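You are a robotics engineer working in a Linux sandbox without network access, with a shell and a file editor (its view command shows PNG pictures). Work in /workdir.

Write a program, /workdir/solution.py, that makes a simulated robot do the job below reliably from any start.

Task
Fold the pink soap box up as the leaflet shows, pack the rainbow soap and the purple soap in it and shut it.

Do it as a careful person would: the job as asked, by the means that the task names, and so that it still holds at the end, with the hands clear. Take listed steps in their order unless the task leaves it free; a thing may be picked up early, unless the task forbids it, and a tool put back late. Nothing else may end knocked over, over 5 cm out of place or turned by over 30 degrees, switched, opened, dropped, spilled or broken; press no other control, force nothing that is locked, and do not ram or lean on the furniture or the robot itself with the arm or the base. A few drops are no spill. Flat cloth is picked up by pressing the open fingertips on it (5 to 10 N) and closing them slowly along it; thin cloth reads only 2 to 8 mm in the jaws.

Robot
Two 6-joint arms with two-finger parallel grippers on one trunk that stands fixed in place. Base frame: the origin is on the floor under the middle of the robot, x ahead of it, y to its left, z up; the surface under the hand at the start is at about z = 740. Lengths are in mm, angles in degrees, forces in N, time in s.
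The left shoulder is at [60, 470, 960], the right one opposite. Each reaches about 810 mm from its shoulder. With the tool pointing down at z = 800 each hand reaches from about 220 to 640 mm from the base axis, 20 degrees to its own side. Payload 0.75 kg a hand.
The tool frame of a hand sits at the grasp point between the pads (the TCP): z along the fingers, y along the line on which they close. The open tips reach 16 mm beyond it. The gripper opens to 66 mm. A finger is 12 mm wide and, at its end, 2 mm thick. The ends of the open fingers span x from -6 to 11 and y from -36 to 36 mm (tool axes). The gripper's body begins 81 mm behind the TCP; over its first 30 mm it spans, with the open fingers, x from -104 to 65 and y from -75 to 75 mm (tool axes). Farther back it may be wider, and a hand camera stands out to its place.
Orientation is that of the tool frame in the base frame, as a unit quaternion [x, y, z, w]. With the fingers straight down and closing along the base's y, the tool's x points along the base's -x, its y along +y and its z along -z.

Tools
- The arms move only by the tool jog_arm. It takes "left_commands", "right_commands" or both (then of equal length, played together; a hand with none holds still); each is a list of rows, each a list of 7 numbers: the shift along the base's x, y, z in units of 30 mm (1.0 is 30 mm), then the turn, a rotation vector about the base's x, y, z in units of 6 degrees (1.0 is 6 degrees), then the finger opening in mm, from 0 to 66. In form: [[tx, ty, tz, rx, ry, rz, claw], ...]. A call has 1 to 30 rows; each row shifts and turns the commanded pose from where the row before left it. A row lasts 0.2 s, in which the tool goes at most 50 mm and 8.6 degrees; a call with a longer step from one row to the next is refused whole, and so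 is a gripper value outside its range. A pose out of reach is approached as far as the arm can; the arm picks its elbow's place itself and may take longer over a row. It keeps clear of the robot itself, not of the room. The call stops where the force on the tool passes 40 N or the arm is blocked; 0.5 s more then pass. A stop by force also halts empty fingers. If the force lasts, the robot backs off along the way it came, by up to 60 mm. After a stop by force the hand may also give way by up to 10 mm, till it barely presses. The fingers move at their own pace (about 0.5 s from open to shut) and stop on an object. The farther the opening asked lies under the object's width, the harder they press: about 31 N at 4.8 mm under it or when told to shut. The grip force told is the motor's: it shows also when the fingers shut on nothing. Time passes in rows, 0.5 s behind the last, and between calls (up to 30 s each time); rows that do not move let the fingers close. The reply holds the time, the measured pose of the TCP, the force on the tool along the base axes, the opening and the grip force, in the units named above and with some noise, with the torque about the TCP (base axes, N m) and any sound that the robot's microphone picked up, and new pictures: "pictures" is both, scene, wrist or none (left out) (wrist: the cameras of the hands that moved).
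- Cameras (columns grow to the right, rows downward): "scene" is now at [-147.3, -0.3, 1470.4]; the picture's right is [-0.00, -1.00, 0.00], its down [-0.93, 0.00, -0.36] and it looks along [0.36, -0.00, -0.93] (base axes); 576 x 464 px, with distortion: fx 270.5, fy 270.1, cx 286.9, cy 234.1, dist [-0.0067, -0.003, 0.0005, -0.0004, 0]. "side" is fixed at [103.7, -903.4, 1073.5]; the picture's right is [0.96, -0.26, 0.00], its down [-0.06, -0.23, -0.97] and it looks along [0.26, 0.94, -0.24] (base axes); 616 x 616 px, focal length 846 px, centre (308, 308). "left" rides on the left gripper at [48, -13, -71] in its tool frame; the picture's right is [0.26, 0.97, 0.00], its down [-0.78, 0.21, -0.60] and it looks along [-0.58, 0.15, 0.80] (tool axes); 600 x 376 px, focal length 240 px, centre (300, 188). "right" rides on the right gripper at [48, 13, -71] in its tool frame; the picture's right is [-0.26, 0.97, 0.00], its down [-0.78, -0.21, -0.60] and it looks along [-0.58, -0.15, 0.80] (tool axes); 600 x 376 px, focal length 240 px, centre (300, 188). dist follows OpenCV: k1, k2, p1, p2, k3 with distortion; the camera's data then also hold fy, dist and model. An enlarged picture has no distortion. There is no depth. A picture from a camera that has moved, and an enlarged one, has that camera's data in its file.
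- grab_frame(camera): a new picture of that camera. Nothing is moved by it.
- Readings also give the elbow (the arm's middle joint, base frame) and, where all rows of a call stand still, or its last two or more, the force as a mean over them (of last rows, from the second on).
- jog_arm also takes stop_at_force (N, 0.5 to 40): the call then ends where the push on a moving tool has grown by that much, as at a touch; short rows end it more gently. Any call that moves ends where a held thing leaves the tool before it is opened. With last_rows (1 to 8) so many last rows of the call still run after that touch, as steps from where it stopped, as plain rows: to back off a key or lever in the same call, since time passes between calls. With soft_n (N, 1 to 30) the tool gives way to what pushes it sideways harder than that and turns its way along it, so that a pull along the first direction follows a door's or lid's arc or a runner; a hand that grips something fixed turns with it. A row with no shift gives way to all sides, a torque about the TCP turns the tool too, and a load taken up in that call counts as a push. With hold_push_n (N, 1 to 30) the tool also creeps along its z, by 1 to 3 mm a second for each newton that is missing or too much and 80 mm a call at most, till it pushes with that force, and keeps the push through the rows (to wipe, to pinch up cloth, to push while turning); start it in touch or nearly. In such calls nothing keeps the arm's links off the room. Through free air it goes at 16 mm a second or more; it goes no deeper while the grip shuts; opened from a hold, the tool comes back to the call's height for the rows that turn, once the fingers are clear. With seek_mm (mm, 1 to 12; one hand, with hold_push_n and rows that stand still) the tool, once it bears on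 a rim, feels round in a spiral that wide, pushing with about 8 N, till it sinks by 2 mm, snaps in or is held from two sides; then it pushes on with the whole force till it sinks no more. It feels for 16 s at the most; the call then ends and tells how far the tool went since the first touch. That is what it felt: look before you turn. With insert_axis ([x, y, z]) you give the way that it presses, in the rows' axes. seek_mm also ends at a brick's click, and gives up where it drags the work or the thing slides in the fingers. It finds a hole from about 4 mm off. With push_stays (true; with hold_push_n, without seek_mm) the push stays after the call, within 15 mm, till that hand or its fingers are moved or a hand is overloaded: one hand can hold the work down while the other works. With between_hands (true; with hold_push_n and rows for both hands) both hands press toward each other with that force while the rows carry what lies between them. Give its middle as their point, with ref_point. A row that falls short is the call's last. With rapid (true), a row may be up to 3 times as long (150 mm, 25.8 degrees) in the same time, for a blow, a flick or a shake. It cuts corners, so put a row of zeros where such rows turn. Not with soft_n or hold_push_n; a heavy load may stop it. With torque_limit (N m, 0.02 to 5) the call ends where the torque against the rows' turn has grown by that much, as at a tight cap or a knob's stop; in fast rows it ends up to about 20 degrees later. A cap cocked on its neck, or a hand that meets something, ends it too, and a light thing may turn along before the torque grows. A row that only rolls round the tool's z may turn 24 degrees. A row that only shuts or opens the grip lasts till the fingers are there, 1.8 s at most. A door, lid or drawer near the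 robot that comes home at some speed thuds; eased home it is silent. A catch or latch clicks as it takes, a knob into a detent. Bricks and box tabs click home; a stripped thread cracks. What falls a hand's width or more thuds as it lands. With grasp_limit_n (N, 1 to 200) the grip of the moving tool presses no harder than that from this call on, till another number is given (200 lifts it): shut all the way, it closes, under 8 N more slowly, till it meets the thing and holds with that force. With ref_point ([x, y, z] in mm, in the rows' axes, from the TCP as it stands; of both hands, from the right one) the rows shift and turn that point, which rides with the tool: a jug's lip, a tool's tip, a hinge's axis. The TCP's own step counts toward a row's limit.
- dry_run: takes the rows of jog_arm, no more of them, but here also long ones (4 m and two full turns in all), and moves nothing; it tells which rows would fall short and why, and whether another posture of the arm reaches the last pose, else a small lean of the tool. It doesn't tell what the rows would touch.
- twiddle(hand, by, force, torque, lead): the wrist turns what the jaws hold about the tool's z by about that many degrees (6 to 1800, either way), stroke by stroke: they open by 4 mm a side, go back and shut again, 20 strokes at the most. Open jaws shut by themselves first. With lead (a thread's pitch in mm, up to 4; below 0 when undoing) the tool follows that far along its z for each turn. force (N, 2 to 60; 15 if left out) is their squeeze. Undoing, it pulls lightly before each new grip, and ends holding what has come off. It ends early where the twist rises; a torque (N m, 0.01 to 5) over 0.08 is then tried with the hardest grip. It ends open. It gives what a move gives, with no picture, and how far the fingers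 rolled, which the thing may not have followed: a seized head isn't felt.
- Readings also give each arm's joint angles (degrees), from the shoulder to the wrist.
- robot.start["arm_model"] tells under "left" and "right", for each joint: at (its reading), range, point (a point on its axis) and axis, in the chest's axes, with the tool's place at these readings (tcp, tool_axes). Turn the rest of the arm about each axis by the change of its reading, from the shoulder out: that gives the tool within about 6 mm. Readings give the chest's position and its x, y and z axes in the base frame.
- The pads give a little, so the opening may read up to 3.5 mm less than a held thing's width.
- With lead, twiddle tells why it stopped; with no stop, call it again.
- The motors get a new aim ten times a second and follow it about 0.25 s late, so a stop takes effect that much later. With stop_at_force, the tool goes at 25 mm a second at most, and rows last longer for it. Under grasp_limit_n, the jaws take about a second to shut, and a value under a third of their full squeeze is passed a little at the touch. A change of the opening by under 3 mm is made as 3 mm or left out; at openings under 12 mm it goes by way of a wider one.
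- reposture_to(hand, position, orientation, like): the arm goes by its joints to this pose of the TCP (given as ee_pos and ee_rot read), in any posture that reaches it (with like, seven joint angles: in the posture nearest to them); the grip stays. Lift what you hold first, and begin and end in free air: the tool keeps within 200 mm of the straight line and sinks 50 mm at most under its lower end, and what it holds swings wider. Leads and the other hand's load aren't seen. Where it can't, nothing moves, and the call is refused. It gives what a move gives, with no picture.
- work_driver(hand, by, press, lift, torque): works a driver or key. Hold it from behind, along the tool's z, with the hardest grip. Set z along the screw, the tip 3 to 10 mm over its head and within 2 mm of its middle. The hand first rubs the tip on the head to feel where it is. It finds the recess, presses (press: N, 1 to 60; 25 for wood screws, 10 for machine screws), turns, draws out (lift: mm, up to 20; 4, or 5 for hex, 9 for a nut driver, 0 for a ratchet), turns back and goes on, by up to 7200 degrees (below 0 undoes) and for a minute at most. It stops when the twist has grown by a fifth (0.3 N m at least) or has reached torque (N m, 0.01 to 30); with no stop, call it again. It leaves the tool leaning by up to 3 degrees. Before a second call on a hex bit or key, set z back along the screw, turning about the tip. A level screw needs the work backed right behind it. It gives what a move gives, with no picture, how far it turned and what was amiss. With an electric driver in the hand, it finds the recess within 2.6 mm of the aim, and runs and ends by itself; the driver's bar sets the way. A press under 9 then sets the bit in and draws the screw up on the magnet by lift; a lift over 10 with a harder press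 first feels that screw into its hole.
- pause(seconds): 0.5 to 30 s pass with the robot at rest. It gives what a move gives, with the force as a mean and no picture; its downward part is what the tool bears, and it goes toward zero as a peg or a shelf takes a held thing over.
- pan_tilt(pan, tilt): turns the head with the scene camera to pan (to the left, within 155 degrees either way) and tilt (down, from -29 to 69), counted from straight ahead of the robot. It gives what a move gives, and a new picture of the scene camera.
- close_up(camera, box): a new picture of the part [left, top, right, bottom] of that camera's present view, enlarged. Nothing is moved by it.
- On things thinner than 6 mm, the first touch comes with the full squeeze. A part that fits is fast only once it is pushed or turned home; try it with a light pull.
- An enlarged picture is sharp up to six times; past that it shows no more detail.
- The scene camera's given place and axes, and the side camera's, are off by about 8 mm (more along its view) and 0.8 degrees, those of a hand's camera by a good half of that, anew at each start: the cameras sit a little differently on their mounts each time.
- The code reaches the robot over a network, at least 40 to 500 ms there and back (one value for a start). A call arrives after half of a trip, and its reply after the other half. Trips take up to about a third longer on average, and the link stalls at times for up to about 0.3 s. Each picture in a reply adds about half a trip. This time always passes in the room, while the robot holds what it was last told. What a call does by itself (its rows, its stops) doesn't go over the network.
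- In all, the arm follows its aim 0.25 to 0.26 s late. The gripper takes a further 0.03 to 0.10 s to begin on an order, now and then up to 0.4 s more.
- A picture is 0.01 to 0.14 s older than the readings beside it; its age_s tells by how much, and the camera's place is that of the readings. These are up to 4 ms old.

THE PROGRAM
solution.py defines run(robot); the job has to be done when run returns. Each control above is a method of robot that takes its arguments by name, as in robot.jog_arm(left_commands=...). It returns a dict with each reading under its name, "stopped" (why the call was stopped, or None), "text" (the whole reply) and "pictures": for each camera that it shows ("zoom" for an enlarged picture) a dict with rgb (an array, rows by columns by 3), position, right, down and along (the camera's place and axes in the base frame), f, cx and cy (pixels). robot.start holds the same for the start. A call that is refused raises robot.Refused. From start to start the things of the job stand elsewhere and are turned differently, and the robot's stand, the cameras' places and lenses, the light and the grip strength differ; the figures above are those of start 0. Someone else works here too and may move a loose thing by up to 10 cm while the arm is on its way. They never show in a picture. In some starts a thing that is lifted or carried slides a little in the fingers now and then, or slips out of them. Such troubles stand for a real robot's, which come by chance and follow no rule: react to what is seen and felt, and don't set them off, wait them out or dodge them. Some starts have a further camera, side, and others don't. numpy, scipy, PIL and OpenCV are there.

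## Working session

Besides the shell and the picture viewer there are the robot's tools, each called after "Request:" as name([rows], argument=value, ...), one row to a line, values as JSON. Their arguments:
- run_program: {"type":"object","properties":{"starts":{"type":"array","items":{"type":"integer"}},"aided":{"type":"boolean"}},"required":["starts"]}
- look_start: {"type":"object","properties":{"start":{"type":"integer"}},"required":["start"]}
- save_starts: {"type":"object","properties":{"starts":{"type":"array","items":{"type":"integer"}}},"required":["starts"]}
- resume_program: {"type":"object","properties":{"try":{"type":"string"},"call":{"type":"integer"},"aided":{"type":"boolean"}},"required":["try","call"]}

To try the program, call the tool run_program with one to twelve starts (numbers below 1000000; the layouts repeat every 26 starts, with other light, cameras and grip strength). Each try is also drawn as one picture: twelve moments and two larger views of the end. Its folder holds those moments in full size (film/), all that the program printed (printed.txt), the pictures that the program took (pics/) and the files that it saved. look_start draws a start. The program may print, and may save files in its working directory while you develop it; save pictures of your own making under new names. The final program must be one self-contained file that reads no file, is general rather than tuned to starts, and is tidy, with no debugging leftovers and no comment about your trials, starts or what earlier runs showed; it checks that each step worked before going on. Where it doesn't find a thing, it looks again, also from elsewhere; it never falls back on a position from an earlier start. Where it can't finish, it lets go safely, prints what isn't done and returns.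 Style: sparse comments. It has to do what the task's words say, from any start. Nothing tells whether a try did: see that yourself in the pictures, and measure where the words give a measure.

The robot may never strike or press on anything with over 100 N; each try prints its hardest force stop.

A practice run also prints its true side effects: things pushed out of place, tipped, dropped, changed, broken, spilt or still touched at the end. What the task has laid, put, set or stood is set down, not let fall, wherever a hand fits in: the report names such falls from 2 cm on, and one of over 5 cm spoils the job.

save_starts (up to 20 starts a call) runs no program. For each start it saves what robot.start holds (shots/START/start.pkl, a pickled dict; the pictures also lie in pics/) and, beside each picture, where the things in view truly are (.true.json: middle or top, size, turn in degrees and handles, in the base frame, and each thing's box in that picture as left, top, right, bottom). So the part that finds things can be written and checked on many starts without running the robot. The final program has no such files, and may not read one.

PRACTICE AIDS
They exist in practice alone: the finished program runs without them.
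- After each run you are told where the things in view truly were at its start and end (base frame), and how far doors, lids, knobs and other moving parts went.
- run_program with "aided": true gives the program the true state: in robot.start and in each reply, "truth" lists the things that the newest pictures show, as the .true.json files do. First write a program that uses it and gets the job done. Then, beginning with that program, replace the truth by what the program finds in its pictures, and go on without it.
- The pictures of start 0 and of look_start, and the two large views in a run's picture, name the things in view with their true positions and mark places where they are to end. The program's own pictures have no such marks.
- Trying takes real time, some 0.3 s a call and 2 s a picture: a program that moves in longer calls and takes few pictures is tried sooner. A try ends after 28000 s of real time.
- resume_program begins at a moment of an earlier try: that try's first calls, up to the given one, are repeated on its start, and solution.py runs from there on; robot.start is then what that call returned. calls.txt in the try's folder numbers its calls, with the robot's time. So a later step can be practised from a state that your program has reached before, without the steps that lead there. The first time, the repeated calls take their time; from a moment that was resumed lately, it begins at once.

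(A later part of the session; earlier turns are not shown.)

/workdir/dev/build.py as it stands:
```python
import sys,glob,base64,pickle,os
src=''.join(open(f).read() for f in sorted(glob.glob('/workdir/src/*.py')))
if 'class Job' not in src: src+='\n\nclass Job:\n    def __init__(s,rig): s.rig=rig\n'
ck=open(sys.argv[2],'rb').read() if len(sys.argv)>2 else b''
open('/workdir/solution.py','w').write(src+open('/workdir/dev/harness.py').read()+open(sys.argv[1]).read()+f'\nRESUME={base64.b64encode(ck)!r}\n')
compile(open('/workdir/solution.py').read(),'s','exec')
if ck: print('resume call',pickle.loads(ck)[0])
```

```bash
cd /workdir && ls -la . src dev && wc -l src/*.py dev/lid.py dev/x21.py dev/harness.py dev/build.py && cat src/a_core.py
```

```text
.:
total 92
drwxr-xr-x  8 agent agent  4096 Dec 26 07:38 .
drwxr-xr-x 22 root  root   4096 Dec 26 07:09 ..
drwxr-xr-x  2 agent agent  4096 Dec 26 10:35 dev
drwxr-xr-x  2 agent agent  4096 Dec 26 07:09 pics
drwxr-xr-x 54 agent agent  4096 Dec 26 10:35 runs
drwxr-xr-x 32 agent agent  4096 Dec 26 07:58 shots
-rw-r--r--  1 agent agent 60726 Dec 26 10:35 solution.py
drwxr-xr-x  2 agent agent  4096 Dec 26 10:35 src
drwxr-xr-x  3 agent agent  4096 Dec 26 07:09 start0

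dev:
total 1108
drwxr-xr-x 2 agent agent   4096 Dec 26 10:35 .
drwxr-xr-x 8 agent agent   4096 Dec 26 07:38 ..
-rw-r--r-- 1 agent agent   1198 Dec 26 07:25 a3.py
-rw-r--r-- 1 agent agent    645 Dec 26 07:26 a3b.py
-rw-r--r-- 1 agent agent   1415 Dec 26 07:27 a4.py
-rw-r--r-- 1 agent agent   1985 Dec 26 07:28 a5.py
-rw-r--r-- 1 agent agent   1849 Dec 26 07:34 a6.py
-rw-r--r-- 1 agent agent   2569 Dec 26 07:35 a7.py
-rw-r--r-- 1 agent agent    508 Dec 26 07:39 build.py
-rw-r--r-- 1 agent agent   1106 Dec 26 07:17 e1.py
-rw-r--r-- 1 agent agent   1405 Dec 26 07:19 e2.py
-rw-r--r-- 1 agent agent   1547 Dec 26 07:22 e3.py
-rw-r--r-- 1 agent agent   1270 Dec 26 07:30 e4.py
-rw-r--r-- 1 agent agent    908 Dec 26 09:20 g1.py
-rw-r--r-- 1 agent agent   2695 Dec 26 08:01 geo.py
-rw-r--r-- 1 agent agent   4297 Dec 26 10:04 harness.py
-rw-r--r-- 1 agent agent     62 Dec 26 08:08 last.sh
-rw-r--r-- 1 agent agent    885 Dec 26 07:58 lay.py
-rw-r--r-- 1 agent agent    904 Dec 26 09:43 lay2.py
-rw-r--r-- 1 agent agent   3866 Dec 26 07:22 lib0.py
-rw-r--r-- 1 agent agent   8606 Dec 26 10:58 lid.py
-rw-r--r-- 1 agent agent 917109 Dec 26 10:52 m.png
-rw-r--r-- 1 agent agent    792 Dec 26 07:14 mont.py
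-rw-r--r-- 1 agent agent    875 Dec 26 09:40 pinch.py
-rw-r--r-- 1 agent agent    637 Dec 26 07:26 rect.py
-rw-r--r-- 1 agent agent    744 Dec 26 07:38 t_find.py
-rw-r--r-- 1 agent agent    716 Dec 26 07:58 tv.py
-rw-r--r-- 1 agent agent   4066 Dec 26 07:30 vis0.py
-rw-r--r-- 1 agent agent    983 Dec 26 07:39 x1.py
-rw-r--r-- 1 agent agent   1355 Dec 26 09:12 x10.py
-rw-r--r-- 1 agent agent   1750 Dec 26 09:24 x11.py
-rw-r--r-- 1 agent agent   1272 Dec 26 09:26 x12.py
-rw-r--r-- 1 agent agent   2135 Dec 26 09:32 x13.py
-rw-r--r-- 1 agent agent   1078 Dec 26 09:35 x14.py
-rw-r--r-- 1 agent agent   2895 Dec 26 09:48 x15.py
-rw-r--r-- 1 agent agent   1049 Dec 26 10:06 x16.py
-rw-r--r-- 1 agent agent   1041 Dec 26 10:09 x17.py
-rw-r--r-- 1 agent agent   2729 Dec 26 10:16 x18.py
-rw-r--r-- 1 agent agent   1542 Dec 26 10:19 x19.py
-rw-r--r-- 1 agent agent   1784 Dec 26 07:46 x2.py
-rw-r--r-- 1 agent agent   4006 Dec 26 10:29 x20.py
-rw-r--r-- 1 agent agent   9196 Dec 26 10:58 x21.py
-rw-r--r-- 1 agent agent   1942 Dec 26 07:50 x3.py
-rw-r--r-- 1 agent agent    626 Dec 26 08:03 x4.py
-rw-r--r-- 1 agent agent    840 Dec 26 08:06 x5.py
-rw-r--r-- 1 agent agent   1925 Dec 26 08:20 x6.py
-rw-r--r-- 1 agent agent    877 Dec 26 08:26 x7.py
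-rw-r--r-- 1 agent agent    228 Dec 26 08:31 x8.py
-rw-r--r-- 1 agent agent    917 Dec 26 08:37 x9.py

src:
total 52
drwxr-xr-x 2 agent agent  4096 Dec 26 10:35 .
drwxr-xr-x 8 agent agent  4096 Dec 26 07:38 ..
-rw-r--r-- 1 agent agent 14465 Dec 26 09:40 a_core.py
-rw-r--r-- 1 agent agent  9111 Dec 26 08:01 b_vision.py
-rw-r--r-- 1 agent agent  3686 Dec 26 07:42 c_calib.py
-rw-r--r-- 1 agent agent  9189 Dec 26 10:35 e_job.py
  349 src/a_core.py
  174 src/b_vision.py
   83 src/c_calib.py
  162 src/e_job.py
  143 dev/lid.py
  152 dev/x21.py
   79 dev/harness.py
    7 dev/build.py
 1149 total
"""Folds the pink mailer box, packs both soaps and shuts the lid."""
from contextlib import suppress

import cv2
import numpy as np
from scipy.optimize import least_squares
from scipy.spatial.transform import Rotation

TABLE = 740.0
UP = np.array([0.0, 0.0, 1.0])
TIP = np.array([2.7, 0.0, 16.0])  # middle between the finger ends, tool frame


class Failed(Exception):
    pass


class Slipped(Failed):
    pass


def vec(*v):
    return np.array(v, float)


def unit(v):
    return np.asarray(v, float) / np.linalg.norm(v)


def cross(a, b):
    return vec(a[1] * b[2] - a[2] * b[1], a[2] * b[0] - a[0] * b[2], a[0] * b[1] - a[1] * b[0])


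def exp3(w):
    return cv2.Rodrigues(np.asarray(w, float))[0]


def log3(R):
    v = vec(R[2, 1] - R[1, 2], R[0, 2] - R[2, 0], R[1, 0] - R[0, 1]) / 2
    s, c = np.linalg.norm(v), (np.trace(R) - 1) / 2
    if c < -0.99:
        return Rotation.from_matrix(R).as_rotvec()
    return v if s < 1e-9 else v * np.arctan2(s, c) / s


def turn(axis, degrees):
    return exp3(unit(axis) * np.radians(degrees))


def wrap(degrees):
    return (degrees + 180) % 360 - 180


def sind(a):
    return np.sin(np.radians(a))


def cosd(a):
    return np.cos(np.radians(a))


class Pose:
    def __init__(self, p, R=np.eye(3)):
        self.p, self.R = np.array(p, float), R

    def __mul__(self, other):
        return Pose(self.p + self.R @ other.p, self.R @ other.R)

    def __call__(self, points):
        return np.asarray(points, float) @ self.R.T + self.p

    def inv(self):
        return Pose(-self.R.T @ self.p, self.R.T)

    def shifted(self, *d):
        return Pose(self.p + np.ravel(d), self.R)

    def to(self, other):
        return np.r_[other.p - self.p, log3(other.R @ self.R.T)]

    def step(self, d):
        return Pose(self.p + d[:3], exp3(d[3:]) @ self.R)

    def swung(self, point, axis, degrees):
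        R = turn(axis, degrees)
        return Pose(point + R @ (self.p - point), R @ self.R)

    @property
    def yaw(self):
        return np.degrees(np.arctan2(self.R[1, 0], self.R[0, 0]))


def flat_pose(x, y, yaw):
    return Pose([x, y, TABLE], turn(UP, yaw))


def aim(heading, lean, roll=0.0):
    """Tool axes for fingers that lean from straight down toward a heading.

    At roll 0 the jaws close crosswise to the heading, with the camera below the fingers.
    """
    return turn(UP, heading) @ turn((0, 1, 0), 180 - lean) @ turn(UP, roll)


class Arm:
    """Kinematics, calibration and friction feed-forward of one arm. Poses are those of the finger ends."""

    JOINTS = [0, 1, 3, 4, 5, 6]
    BAND = np.radians([0.2, 0.55, 0.45, 0.15, 0.18, 0.15])
    BAND_PER_NM = np.radians([0, 0.075, 0, 0, 0, 0])
    SAG_PER_NM = np.radians([0, 0.17, 0.085, 0, 0, 0])
    STIFFNESS = vec(140, 260, 230, 60, 60, 30)
    # joint zeros, link lag, link sag (degrees), camera shift (mm), camera turn (degrees)
    CAL_MEAN = np.r_[np.zeros(6), -0.05, -0.15, -0.15, -0.12, -0.05, -0.1, np.zeros(8)]
    CAL_SD = np.r_[1, 1, 1, 2.5, 2.5, 2.5, np.full(6, 0.05), 0.06, 0.15, np.full(3, 4.0), np.full(3, 0.35)]

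    def __init__(self, start, name):
        model, chest = start["arm_model"][name], np.array(start["chest position"])
        self.name, self.sign = name, 1 if name == "left" else -1
        self.zero = np.radians(model["at"])[self.JOINTS]
        self.limits = np.radians(model["range"])[self.JOINTS]
        self.points = np.array(model["point"])[self.JOINTS] + chest
        self.axes = np.array([unit(model["axis"][j]) for j in self.JOINTS])
        axes = Rotation.from_matrix(np.array(model["tool_axes"]).T).as_matrix()
        self.home = Pose(model["tcp"] + chest, axes)
        self.cal = self.CAL_MEAN.copy()
        self.side = np.zeros(6)
        self.read(start)
        self.claw = 66.0
        self.trim = np.zeros(18)  # offset of the command, friction band, local rest
        self.trim_cov = np.diag(np.radians([0] * 6 + [0.1, 0.2, 0.1] + [0.06] * 9) ** 2)
        self.restart(self.q - self.SAG_PER_NM * self.gravity(self.q))

    def read(self, reply):
        get = lambda key: np.array(reply[f"{self.name}_{key}"], float)
        tcp = Pose(get("ee_pos"), Rotation.from_quat(get("ee_rot")).as_matrix())
        self.q = self.ik(tcp, np.radians(get("joint angles"))[self.JOINTS])[0]
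        self.force, self.width = get("ft_force"), float(get("gripper_width"))

    def restart(self, commanded):
        """Begins anew from a guess at the commanded angles; the filter finds what is off."""
        self.goal, self.load, self.strain = self.q.copy(), np.zeros(3), np.zeros(6)
        self.sent = self.fk(commanded)[0]
        self.trim[:6] = self.trim_cov[:6] = self.trim_cov[:, :6] = 0
        self.trim_cov[:6, :6] = np.diag(np.r_[2, 2, 6, np.radians([0.7] * 3)] ** 2)

    def fk(self, q):
        R, t, axes, points = np.eye(3), np.zeros(3), [], []
        for axis, point, angle in zip(self.axes, self.points, q - self.zero):
            axes.append(R @ axis)
            points.append(R @ point + t)
            R = R @ exp3(axis * angle)
            t = points[-1] - R @ point
        return Pose(t, R) * self.home, np.array(axes), np.array(points)

    def jacobian(self, q, offset=np.zeros(3)):
        tcp, axes, points = self.fk(q)
        return tcp, np.r_[np.cross(axes, tcp(offset) - points).T, axes.T]

    def ik(self, tcp, q):
        weight = vec(1, 1, 1, 200, 200, 200)
        for _ in range(40):
            now, J = self.jacobian(q)
            error, J = now.to(tcp) * weight, J * weight[:, None]
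            if np.linalg.norm(error) < 0.02:
                break
            d = np.linalg.solve(J.T @ J + 4 * np.eye(6), J.T @ error)
            q = np.clip(q + d * min(1, 0.3 / np.abs(d).max()), *self.limits.T)
        return q, np.linalg.norm(error)

    def gravity(self, q):
        tcp, axes, p = self.fk(q)
        fore = 0.9 * (p[2] + p[4]) / 2 + 0.3 * p[5] + 0.7 * tcp((0, 0, -100))
        moments = fore + 0.8 * (p[1] + p[2]) / 2 - 2.7 * p[1], fore - 1.9 * p[2]
        return vec(0, *[-0.0098 * axes[j + 1] @ cross(m, UP) for j, m in enumerate(moments)], 0, 0, 0)

    def slack(self, gravity, side, cal):
        sag = vec(0, cal[12] * (gravity[1] - 7.5), cal[13] * (gravity[2] - 4), 0, 0, 0)
        return np.radians(cal[:6] + cal[6:12] * side + sag)

    def true_tcp(self, q, side, cal):
        return self.fk(q + self.slack(self.gravity(q), side, cal))[0]

    @property
    def pose(self):
        return self.true_tcp(self.q, self.side, self.cal) * Pose(TIP)

    @property
    def target(self):
        return self.true_tcp(self.goal, self.side, self.cal) * Pose(TIP)

    def camera(self, mount, q=None, side=None, cal=None):
        q, side, cal = (self.q, self.side, self.cal) if q is None else (q, side, cal)
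        return self.true_tcp(q, side, cal) * mount.step(np.r_[cal[14:17], np.radians(cal[17:])])

    def trim_matrix(self, q, side):
        tcp, J = self.jacobian(q)
        weight = vec(1, 1, 1, 200, 200, 200)
        J = J * weight[:, None]
        inverse = np.linalg.solve(J.T @ J + 400 * np.eye(6), J.T) * weight
        return np.c_[inverse[:, :3], inverse[:, 3:] @ tcp.R, np.diag(side), np.eye(6)]

    def motor_aim(self, q, side, load):
        g = self.gravity(q)
        push = self.jacobian(q, TIP)[1][:3].T @ load / 1000 / self.STIFFNESS
        band = self.BAND + self.BAND_PER_NM * np.abs(g)
        return q + band * side - self.SAG_PER_NM * g + push + self.strain + self.trim_matrix(q, side) @ self.trim

    def learn(self, moved):
        """After a move through free air, what is left of the error trims the feed-forward."""
        drift = np.radians(0.1) * min(1.0, np.abs(moved).max() / 0.3 + 0.2)
        self.trim_cov[12:, 12:] += np.eye(6) * drift ** 2
        sliding = np.abs(self.side) > 0.99
        if sliding.any():
            H = self.trim_matrix(self.goal, self.side)[sliding]
            gain = self.trim_cov @ H.T @ np.linalg.inv(H @ self.trim_cov @ H.T + np.eye(len(H)) * np.radians(0.07) ** 2)
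            self.trim += gain @ np.clip((self.goal - self.q)[sliding], -0.03, 0.03)
            self.trim_cov -= gain @ H @ self.trim_cov

    def absorb(self, limit):
        """What the joints lag behind under a load is kept as a lead of the command, up to a force."""
        strain = self.strain + self.goal - self.q
        J = self.jacobian(self.q, TIP)[1][:3]
        force = np.linalg.solve(J @ (J / self.STIFFNESS).T / 1000, J @ strain)
        self.strain, self.goal = strain * min(1, limit / (np.linalg.norm(force) + 1e-6)), self.q.copy()
        return np.linalg.norm(force)

    def trace(self, poses, speed):
        """Link angles along straight lines through the poses."""
        now, path = self.target, []
        q = self.goal + self.slack(self.gravity(self.goal), self.side, self.cal)
        for pose in poses:
            d = now.to(pose)
            n = int(np.ceil(max(np.linalg.norm(d[:3]) / speed, np.linalg.norm(d[3:]) / min(0.1, speed / 90), 1e-3)))
            for k in range(1, n + 1):
                q, miss = self.ik(now.step(d * k / n) * Pose(-TIP), q)
                if miss > 3:
                    raise Failed(f"the {self.name} hand can't reach {pose.p.round()}")
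                path.append(q)
            now = pose
        return path

    def solve(self, pose):
        """Joint angles for a pose in the usual posture, or None."""
        heading = np.arctan2(*(pose.p - self.points[0])[1::-1]) * self.axes[0][2]
        for roll in (0, 2, -2):
            q, miss = self.ik(pose * Pose(-TIP), vec(heading, 0.5, 1, 0, 1.2, roll))
            if miss < 1 and q[4] > 0.15 and abs(q[3]) < 2.6:
                return q
        return None

    def route(self, pose):
        """Poses along a straight line, with the wrist turning the way that its joints allow."""
        end, start = self.solve(pose), self.target.p
        if end is None:
            raise Failed(f"the {self.name} hand can't reach {pose.p.round()}")
        parts = np.linspace(0, 1, int(np.abs(end - self.goal).max() / 0.4) + 2)[1:-1]
        return [Pose(start + k * (pose.p - start), self.fk(self.goal + k * (end - self.goal))[0].R) for k in parts] + [pose]

    def stay(self, count, claw=None, load=None):
        return self.rows([self.target] * count, claw=claw, load=load)

    def row(self, q):
        tcp = self.fk(q)[0]
        d, self.sent = self.sent.to(tcp), tcp
        n = int(max(np.linalg.norm(d[:3]) / 48, np.degrees(np.linalg.norm(d[3:])) / 8.4)) + 1
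        return [[*map(float, d[:3] / 30 / n), *map(float, np.degrees(d[3:]) / 6 / n), float(self.claw)]] * n

    def rows(self, poses, speed=10.0, claw=None, load=None):
        """Rows through the poses. Speed is in mm a row; load is the force to exert by the end."""
        rows, path = [], self.trace(poses, speed)
        link = self.goal + self.slack(self.gravity(self.goal), self.side, self.cal)
        load0, load1 = self.load, self.load if load is None else np.array(load, float)
        self.claw = self.claw if claw is None else claw
        relax = 0 if load is None else self.strain / len(path)
        for k, q in enumerate(path):
            side = np.clip(self.side + (q - link) / np.radians(0.05), -1, 1)
            # Joints that turn back are first taken across their dead band.
            if np.abs(side - self.side)[:3].max() > 1 and np.abs(q - link).max() < 0.04:
                here = link - self.slack(self.gravity(self.goal), side, self.cal)
                rows += self.row(self.motor_aim(here, side, self.load))
            self.side, link = side, q
            self.load, self.strain = load0 + (load1 - load0) * (k + 1) / len(path), self.strain - relax
            self.goal = q - self.slack(self.gravity(self.goal), side, self.cal)
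            rows += self.row(self.motor_aim(self.goal, side, self.load))
        return rows


class Rig:
    def __init__(self, robot):
        self.robot = robot
        self.left, self.right = Arm(robot.start, "left"), Arm(robot.start, "right")
        self.arms = self.left, self.right

    @staticmethod
    def pad(rows):
        length = max(map(len, rows.values()))
        for arm, own in rows.items():
            own += [[0.0] * 6 + [float(arm.claw)]] * (length - len(own))
        return length

    def send(self, rows, **options):
        for k in range(0, self.pad(rows), 30):
            reply = self.robot.jog_arm(**{f"{arm.name}_commands": own[k:k + 30] for arm, own in rows.items()}, **options)
            for arm in self.arms:
                arm.read(reply)
            if reply["stopped"]:
                for arm in rows:
                    arm.restart(arm.q)
                LOG("STOP", reply["stopped"][:110])  #DEV
                raise (Slipped if "left the tool" in reply["stopped"] else Failed)(reply["stopped"])
        return reply

    def move(self, arm, *poses, speed=25.0, claw=None, load=None, free=False):
        """Free tells that nothing is touched, so that the move may trim the feed-forward."""
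        before = arm.goal
        reply = self.send({arm: arm.rows(poses or [arm.target], speed, claw, load)})
        if free:
            arm.learn(arm.goal - before)
        return reply

    def travel(self, arm, pose, *then, claw=None):
        self.move(arm, *arm.route(pose), *then, speed=35, claw=claw, free=True)

    def move_both(self, left, right, speed=25.0, claw=None, load=None, free=False):
        """Both hands pass the poses of their equally long lists in step."""
        before, rows = [arm.goal for arm in self.arms], {arm: [] for arm in self.arms}
        for poses in zip(left, right):
            for arm, pose in zip(self.arms, poses):
                rows[arm] += arm.rows([pose], speed, claw, load)
            self.pad(rows)
        self.send(rows)
        for arm, goal in zip(self.arms if free else [], before):
            arm.learn(arm.goal - goal)

    def servo(self, arm, pose, limit=10, claw=None, tolerance=1.5, tries=3):
        """Goes to a pose against a load that isn't known. Gives the distance that is left."""
        for _ in range(tries):
            force = arm.absorb(limit)
            with suppress(Slipped):
                self.move(arm, pose, speed=5, claw=claw)
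            miss = np.linalg.norm(arm.pose.p - pose.p)
            self.servoed = force, _  #DEV
            if miss < tolerance:
                break
        return miss

    def grab(self, camera):
        return View(self.robot.grab_frame(camera=camera)["pictures"][camera])
```

```bash
cd /workdir && cat src/b_vision.py src/c_calib.py
```

```text
class View:
    def __init__(self, picture):
        self.rgb, self.f = picture["rgb"], picture["f"]
        self.centre = vec(picture["cx"], picture["cy"]) - 0.5
        axes = np.stack([picture["right"], picture["down"], picture["along"]], 1)
        self.pose = Pose(picture["position"], Rotation.from_matrix(axes).as_matrix())
        smooth = cv2.GaussianBlur(self.rgb.astype(np.float32), (0, 0), 0.7)
        self.light = smooth.mean(2)
        self.red = smooth[..., 0] + smooth[..., 2] - 2 * smooth[..., 1]
        r, g, b = np.moveaxis(np.log(cv2.blur(smooth, (3, 3)) + 8), 2, 0)
        self.magenta, self.warm = r + b - 2 * g, r - b
        self.pink = (self.magenta > 0.15) & (self.warm > 0.05) & (self.light > 40)

    def pixels(self, local):
        return self.centre + self.f * local[..., :2] / np.maximum(local[..., 2:], 1)

    def project(self, points):
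        return self.pixels(self.pose.inv()(points))

    def on_level(self, uv, z):
        ray = self.pose.R @ np.r_[(uv - self.centre) / self.f, 1]
        return self.pose.p + ray * (z - self.pose.p[2]) / ray[2]


def sample(image, uv):
    uv = uv.astype(np.float32)
    return cv2.remap(image.astype(np.float32), uv[..., 0], uv[..., 1], cv2.INTER_LINEAR, borderValue=np.nan)


def finger_corners(view, light, mount):
    """The two end corners of each open finger, from a picture with a light ground behind them."""
    found = []
    for y in (-33, 33):
        uv = view.pixels(mount.inv()(TIP + [[5, y, 0], [-5, y, 0], [0, y, -16]]))
        u, v = uv[:2].mean(0).astype(int) - 50
        patch = cv2.resize(light[v:v + 100, u:u + 100], None, fx=4, fy=4, interpolation=cv2.INTER_CUBIC)
        dark, bright = np.percentile(patch, [5, 65])
        _, labels, stats, _ = cv2.connectedComponentsWithStats((patch < dark + 0.45 * (bright - dark)).astype(np.uint8))
        points = (np.argwhere(labels == 1 + stats[1:, 4].argmax())[:, ::-1] + 0.5) / 4 - 0.5 + (u, v)
        along = unit(uv[0] - uv[1])
        out = vec(along[1], -along[0])
        out *= np.sign(out @ (uv[0] - uv[2]))
        for direction in (out + 0.9 * along, out - 0.3 * along):
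            reach = points @ direction
            found.append(points[reach > reach.max() - 0.25].mean(0))
    return np.array(found)


# The blank in its own frame: x along the box, y toward the lid, origin under the middle of the floor.
CARD = 2.9
RIM = [(65.8, 208.1), (77.3, 180.5), (82.6, 180.5), (82.6, 173.5), (110.4, 163.1), (110.4, 124.6), (103.2, 110.4),
       (95.3, 100), (83.1, 93.6), (82.6, 87.6), (86.5, 87.6), (90.1, 92.3), (111, 92.3), (120.9, 73), (120.9, 48.2),
       (122.7, 48.2), (122.7, -48.2), (120.9, -48.2), (120.9, -73.3), (111, -93), (90.1, -93), (87, -88), (84, -88),
       (81.1, -127.8), (65.1, -127.8), (63.3, -130.4), (31.9, -130.4), (30.2, -127.8)]
OUTLINE = np.array(RIM + [(-x, y) for x, y in RIM[::-1]])


def mirrored(*half):
    return list(half) + [(-x, y) for x, y in half[::-1]]


class Panel:
    def __init__(self, parent, crease, outward, corners):
        self.parent, self.crease, self.out = parent, vec(*crease, CARD / 2), vec(*outward, 0)
        self.corners = np.array(corners, float)
        self.axis = cross(self.out, UP)
        self.length = ((self.corners - crease) @ outward).max()


PANELS = {
    "floor": Panel(None, (0, 0), (0, 1), mirrored((86.5, 51.5), (86.5, -51.5))),
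    "front wall": Panel("floor", (0, -51.5), (0, -1), mirrored((87, -51.5), (87, -88))),
    "wall top": Panel("front wall", (0, -88), (0, -1), mirrored((84, -88), (84, -94.5))),
    "inner wall": Panel("wall top", (0, -94.5), (0, -1), mirrored((83.5, -94.5), (81.1, -127.8))),
    "back wall": Panel("floor", (0, 51.5), (0, 1), mirrored((86.5, 87.6), (86.5, 51.5))),
    "lid": Panel("back wall", (0, 87.6), (0, 1), mirrored((82.5, 180.5), (82.5, 87.6))),
    "lid flap": Panel("lid", (0, 180.5), (0, 1), mirrored((65.8, 208.1), (77.3, 180.5))),
}
for hand, s in (("left", -1), ("right", 1)):
    flip = vec(s, 1)
    PANELS[f"{hand} side"] = Panel("floor", (86.5 * s, 0), (s, 0),
                                   flip * [(86.5, 48.2), (122.7, 48.2), (122.7, -48.2), (86.5, -48.2)])
    PANELS[f"{hand} lid wing"] = Panel("lid", (82.3 * s, 140), (s, 0), flip * [
        (82.3, 173.5), (110.4, 163.1), (110.4, 124.6), (103.2, 110.4), (95.3, 100), (82.3, 93.6)])
    for end, t in (("front", -1), ("back", 1)):
        PANELS[f"{hand} {end} ear"] = Panel(f"{hand} side", (105 * s, 48.2 * t), (0, t), vec(s, t) * [
            (90.1, 48.2), (90.1, 92.6), (111, 92.6), (120.9, 73), (120.9, 48.2)])


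def panel_frames(pose, angles):
    """For each panel, the pose that takes its place in the flat blank to where it is now."""
    frames = {"floor": pose}
    for name, panel in PANELS.items():
        if panel.parent:
            frames[name] = frames[panel.parent] * Pose((0, 0, 0)).swung(panel.crease, panel.axis, angles.get(name, 0))
    return frames


def edge_samples(polygon, step=3.0, z=CARD):
    """Points along a clockwise polygon, with the edge's direction and its outward normal."""
    rows = []
    for a, b in zip(polygon, np.roll(polygon, -1, 0)):
        length, (dx, dy) = np.linalg.norm(b - a), unit(b - a)
        if length > 8:
            rows += [(*(a + t * vec(dx, dy)), z, dx, dy, 0, -dy, dx, 0) for t in np.arange(2, length - 2, step)]
    return np.array(rows).reshape(-1, 3, 3)


def top_view(view, image, z, cell):
    x, y = np.meshgrid(np.arange(0, 800, cell), np.arange(-600, 600, cell), indexing="ij")
    return sample(image, view.project(np.stack([x, y, np.full_like(x, z)], -1)))


def find_blank(view, cell=3.0):
    """Rough pose of the flat blank by matching its outline; dark parts may hide it."""
    bright = np.percentile(view.light, 75)
    score = np.where(view.pink, 1.0, np.where(view.light < 0.5 * bright, 0.0, -1.0))
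    top = np.nan_to_num(top_view(view, score, TABLE + CARD, cell))
    half = int(235 / cell)
    top = np.pad(top, half)
    best = (0.0, None)
    for yaw in range(-180, 180, 3):
        shape = np.zeros((2 * half + 1, 2 * half + 1), np.float32)
        corners = OUTLINE @ turn(UP, yaw)[:2, :2].T / cell + half
        cv2.fillPoly(shape, [np.round(corners[:, ::-1] * 16).astype(np.int32)], 1, shift=4)
        margin = cv2.dilate(shape, np.ones((9, 9))) - shape
        match = cv2.matchTemplate(top, shape - margin, cv2.TM_CCORR) / shape.sum()
        i, j = np.unravel_index(match.argmax(), match.shape)
        if match[i, j] > best[0]:
            best = (match[i, j], flat_pose(i * cell, j * cell - 600, yaw))
    return best


def match_edges(view, placed, samples, reach):
    """Where the card ends, searched across each edge. Placed is the model's pose in the camera frame."""
    local = placed(samples[:, 0])
    uv = view.pixels(local)
    tangent = view.pixels(local + 0.1 * samples[:, 1] @ placed.R.T) - uv
    normal = np.c_[-tangent[:, 1], tangent[:, 0]] / (np.linalg.norm(tangent, axis=1)[:, None] + 1e-9)
    normal *= np.sign(((view.pixels(local + 0.1 * samples[:, 2] @ placed.R.T) - uv) * normal).sum(1))[:, None]
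    steps = np.arange(-reach - 6, reach + 6.1, 0.5)
    line = uv[:, None] + normal[:, None] * steps[:, None]
    red, light, pink = (sample(image, line) for image in (view.red, view.light, view.pink))
    bright = light[:, 10:-14] - light[:, 14:-10]
    drop = red[:, 10:-14] - red[:, 14:-10] + 0.3 * np.maximum(bright, 0)
    clean = (pink[:, 6:-18] > 0.5) & (pink[:, 24:] < 0.5) & (light[:, 24:] > 0.45 * light[:, 6:-18])
    drop = np.where(clean & np.isfinite(drop), drop, 0)
    i, j = np.arange(len(uv)), drop.argmax(1).clip(1, drop.shape[1] - 2)
    before, peak, after = drop[i, j - 1], drop[i, j], drop[i, j + 1]
    shift = steps[12:-12][j] + 0.5 * np.clip((after - before) / (2 * (2 * peak - before - after) + 1e-6), -0.5, 0.5)
    return uv + normal * shift[:, None], normal, (peak > 8) & (local[:, 2] > 20)


def fit_edges(view, guess, samples, spread, reaches=(30, 20, 12, 8, 5, 3, 3)):
    """Refines a world pose. Gives it, the number of edge points that agree, and their information."""
    pose, prior = guess, np.diag(1 / np.r_[spread[:3], np.radians(spread[3:])] ** 2)
    to_camera = view.pose.inv()
    for reach in reaches:
        seen, normal, valid = match_edges(view, to_camera * pose, samples, reach)
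        if valid.sum() < 15:
            return guess, 0, np.zeros((6, 6))
        seen, normal = seen[valid], normal[valid]
        for _ in range(4):
            world = pose(samples[valid, 0])
            local = to_camera(world)
            error = ((view.pixels(local) - seen) * normal).sum(1)
            slope = view.f / local[:, 2:] * np.c_[normal, -(normal * local[:, :2]).sum(1) / local[:, 2]] @ view.pose.R.T
            J = np.c_[slope, np.cross(world - pose.p, slope)]
            weight = 1 / (1 + (error / max(0.6, reach / 5)) ** 2) / max(1, reach / 4) ** 2
            information = J.T @ (J * weight[:, None])
            pose = pose.step(-np.linalg.solve(information + prior, J.T @ (weight * error) + prior @ guess.to(pose)))
    return pose, int((np.abs(error) < 1).sum()), information


def camera_mount(arm, view):
    return arm.fk(arm.q)[0].inv() * view.pose


def reachable(arm, pose):
    q, miss = arm.ik(pose * Pose(-TIP), arm.goal)
    return miss < 1 and q[2] > 0.3 and abs(q[4]) > 0.3


def viewpoint(arm, point, R, distance):
    """A pose from which the hand's camera sees the point clear of the fingers."""
    pose = Pose(point - R @ (vec(45, 0, -87) + distance * unit((-0.35, 0, 1))), R)
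    pose.p[2] = max(pose.p[2], TABLE + 90)
    pose.p[0] = np.clip(pose.p[0], 270, 450)
    for _ in range(25):
        if reachable(arm, pose):
            return pose
        pose = pose.shifted(0, 10 * arm.sign, 0)
    return None


def calibrate(rig, blank):
    """Fits joint zeros and camera mounts of both arms to pictures of the blank. Gives the blank's pose."""
    samples, shots, fingers = edge_samples(OUTLINE), [], []
    for arm in rig.arms:
        s, views = arm.sign, []
        for heading, lean, roll in ((50, 5, 0), (90, 35, 0), (90, 40, 80), (100, 20, 30), (10, 30, 0),
                                    (10, 35, -70), (50, 40, -80), (60, 10, 50)):
            pose = viewpoint(arm, blank((0, 20, 0)), aim(-s * heading, lean, -s * roll), 230)
            if pose is None:
                continue
            rig.move(arm, pose, speed=35, claw=66, free=True)
            view = rig.grab(arm.name)
            views.append(view)
            found, count, information = fit_edges(view, blank, samples, vec(20, 20, 10, 4, 4, 5),
                                                  (45, 30, 20, 12, 8, 5, 3, 3))
            if count > 90:
                spread = np.linalg.inv(information + 1e-4 * np.eye(6)) * 0.4 ** 2
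                spread += np.diag(np.r_[[0.7] * 3, np.radians([0.15] * 3)] ** 2)
                shots.append((arm, arm.q, arm.side, camera_mount(arm, view), view.pose.inv() * found,
                              np.linalg.cholesky(np.linalg.inv(spread)).T))
        mount = camera_mount(arm, view)
        fingers.append((view, mount, finger_corners(view, np.percentile([v.light for v in views], 80, axis=0), mount)))
        rig.move(arm, rest_pose(arm), speed=40, free=True)
    corners = TIP + [[x, y, 0] for y in (-33, 33) for x in (5, -5)]

    def unpack(x):
        cals = [Arm.CAL_MEAN + Arm.CAL_SD * part for part in np.split(x[3:], 2)]
        return flat_pose(blank.p[0] + x[0], blank.p[1] + x[1], blank.yaw + x[2] / 3), dict(zip(rig.arms, cals))

    def errors(x):
        pose, cals = unpack(x)
        parts = [weight @ pose.to(arm.camera(mount, q, side, cals[arm]) * seen)
                 for arm, q, side, mount, seen, weight in shots]
        for cal, (view, mount, seen) in zip(cals.values(), fingers):
            camera = mount.step(np.r_[cal[14:17], np.radians(cal[17:])])
            parts.append((view.pixels(camera.inv()(corners)) - seen).ravel() / 0.5)
        return np.concatenate(parts + [x[3:]])

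    fit = least_squares(errors, np.zeros(3 + 2 * len(Arm.CAL_SD)), loss="soft_l1", f_scale=2.5)
    pose, cals = unpack(fit.x)
    for arm in rig.arms:
        arm.cal = cals[arm]
    LOG("calib", len(shots), fit.cost, pose.p, pose.yaw, [a.cal for a in rig.arms], fit.fun[6 * len(shots):][:16])  #DEV
    return pose


def rest_pose(arm):
    return Pose([300, 330 * arm.sign, 940], aim(-30 * arm.sign, 10))


def look(rig, arm):
    """A picture from the hand's camera, placed by the calibrated arm."""
    view = rig.grab(arm.name)
    view.pose = arm.camera(camera_mount(arm, view))
    return view


def placed(point, R, on_tool=(0, 0, 0)):
    """The hand's pose that puts a point of the tool, counted from the finger ends, at a place."""
    return Pose(point - R @ np.array(on_tool, float), R)
```

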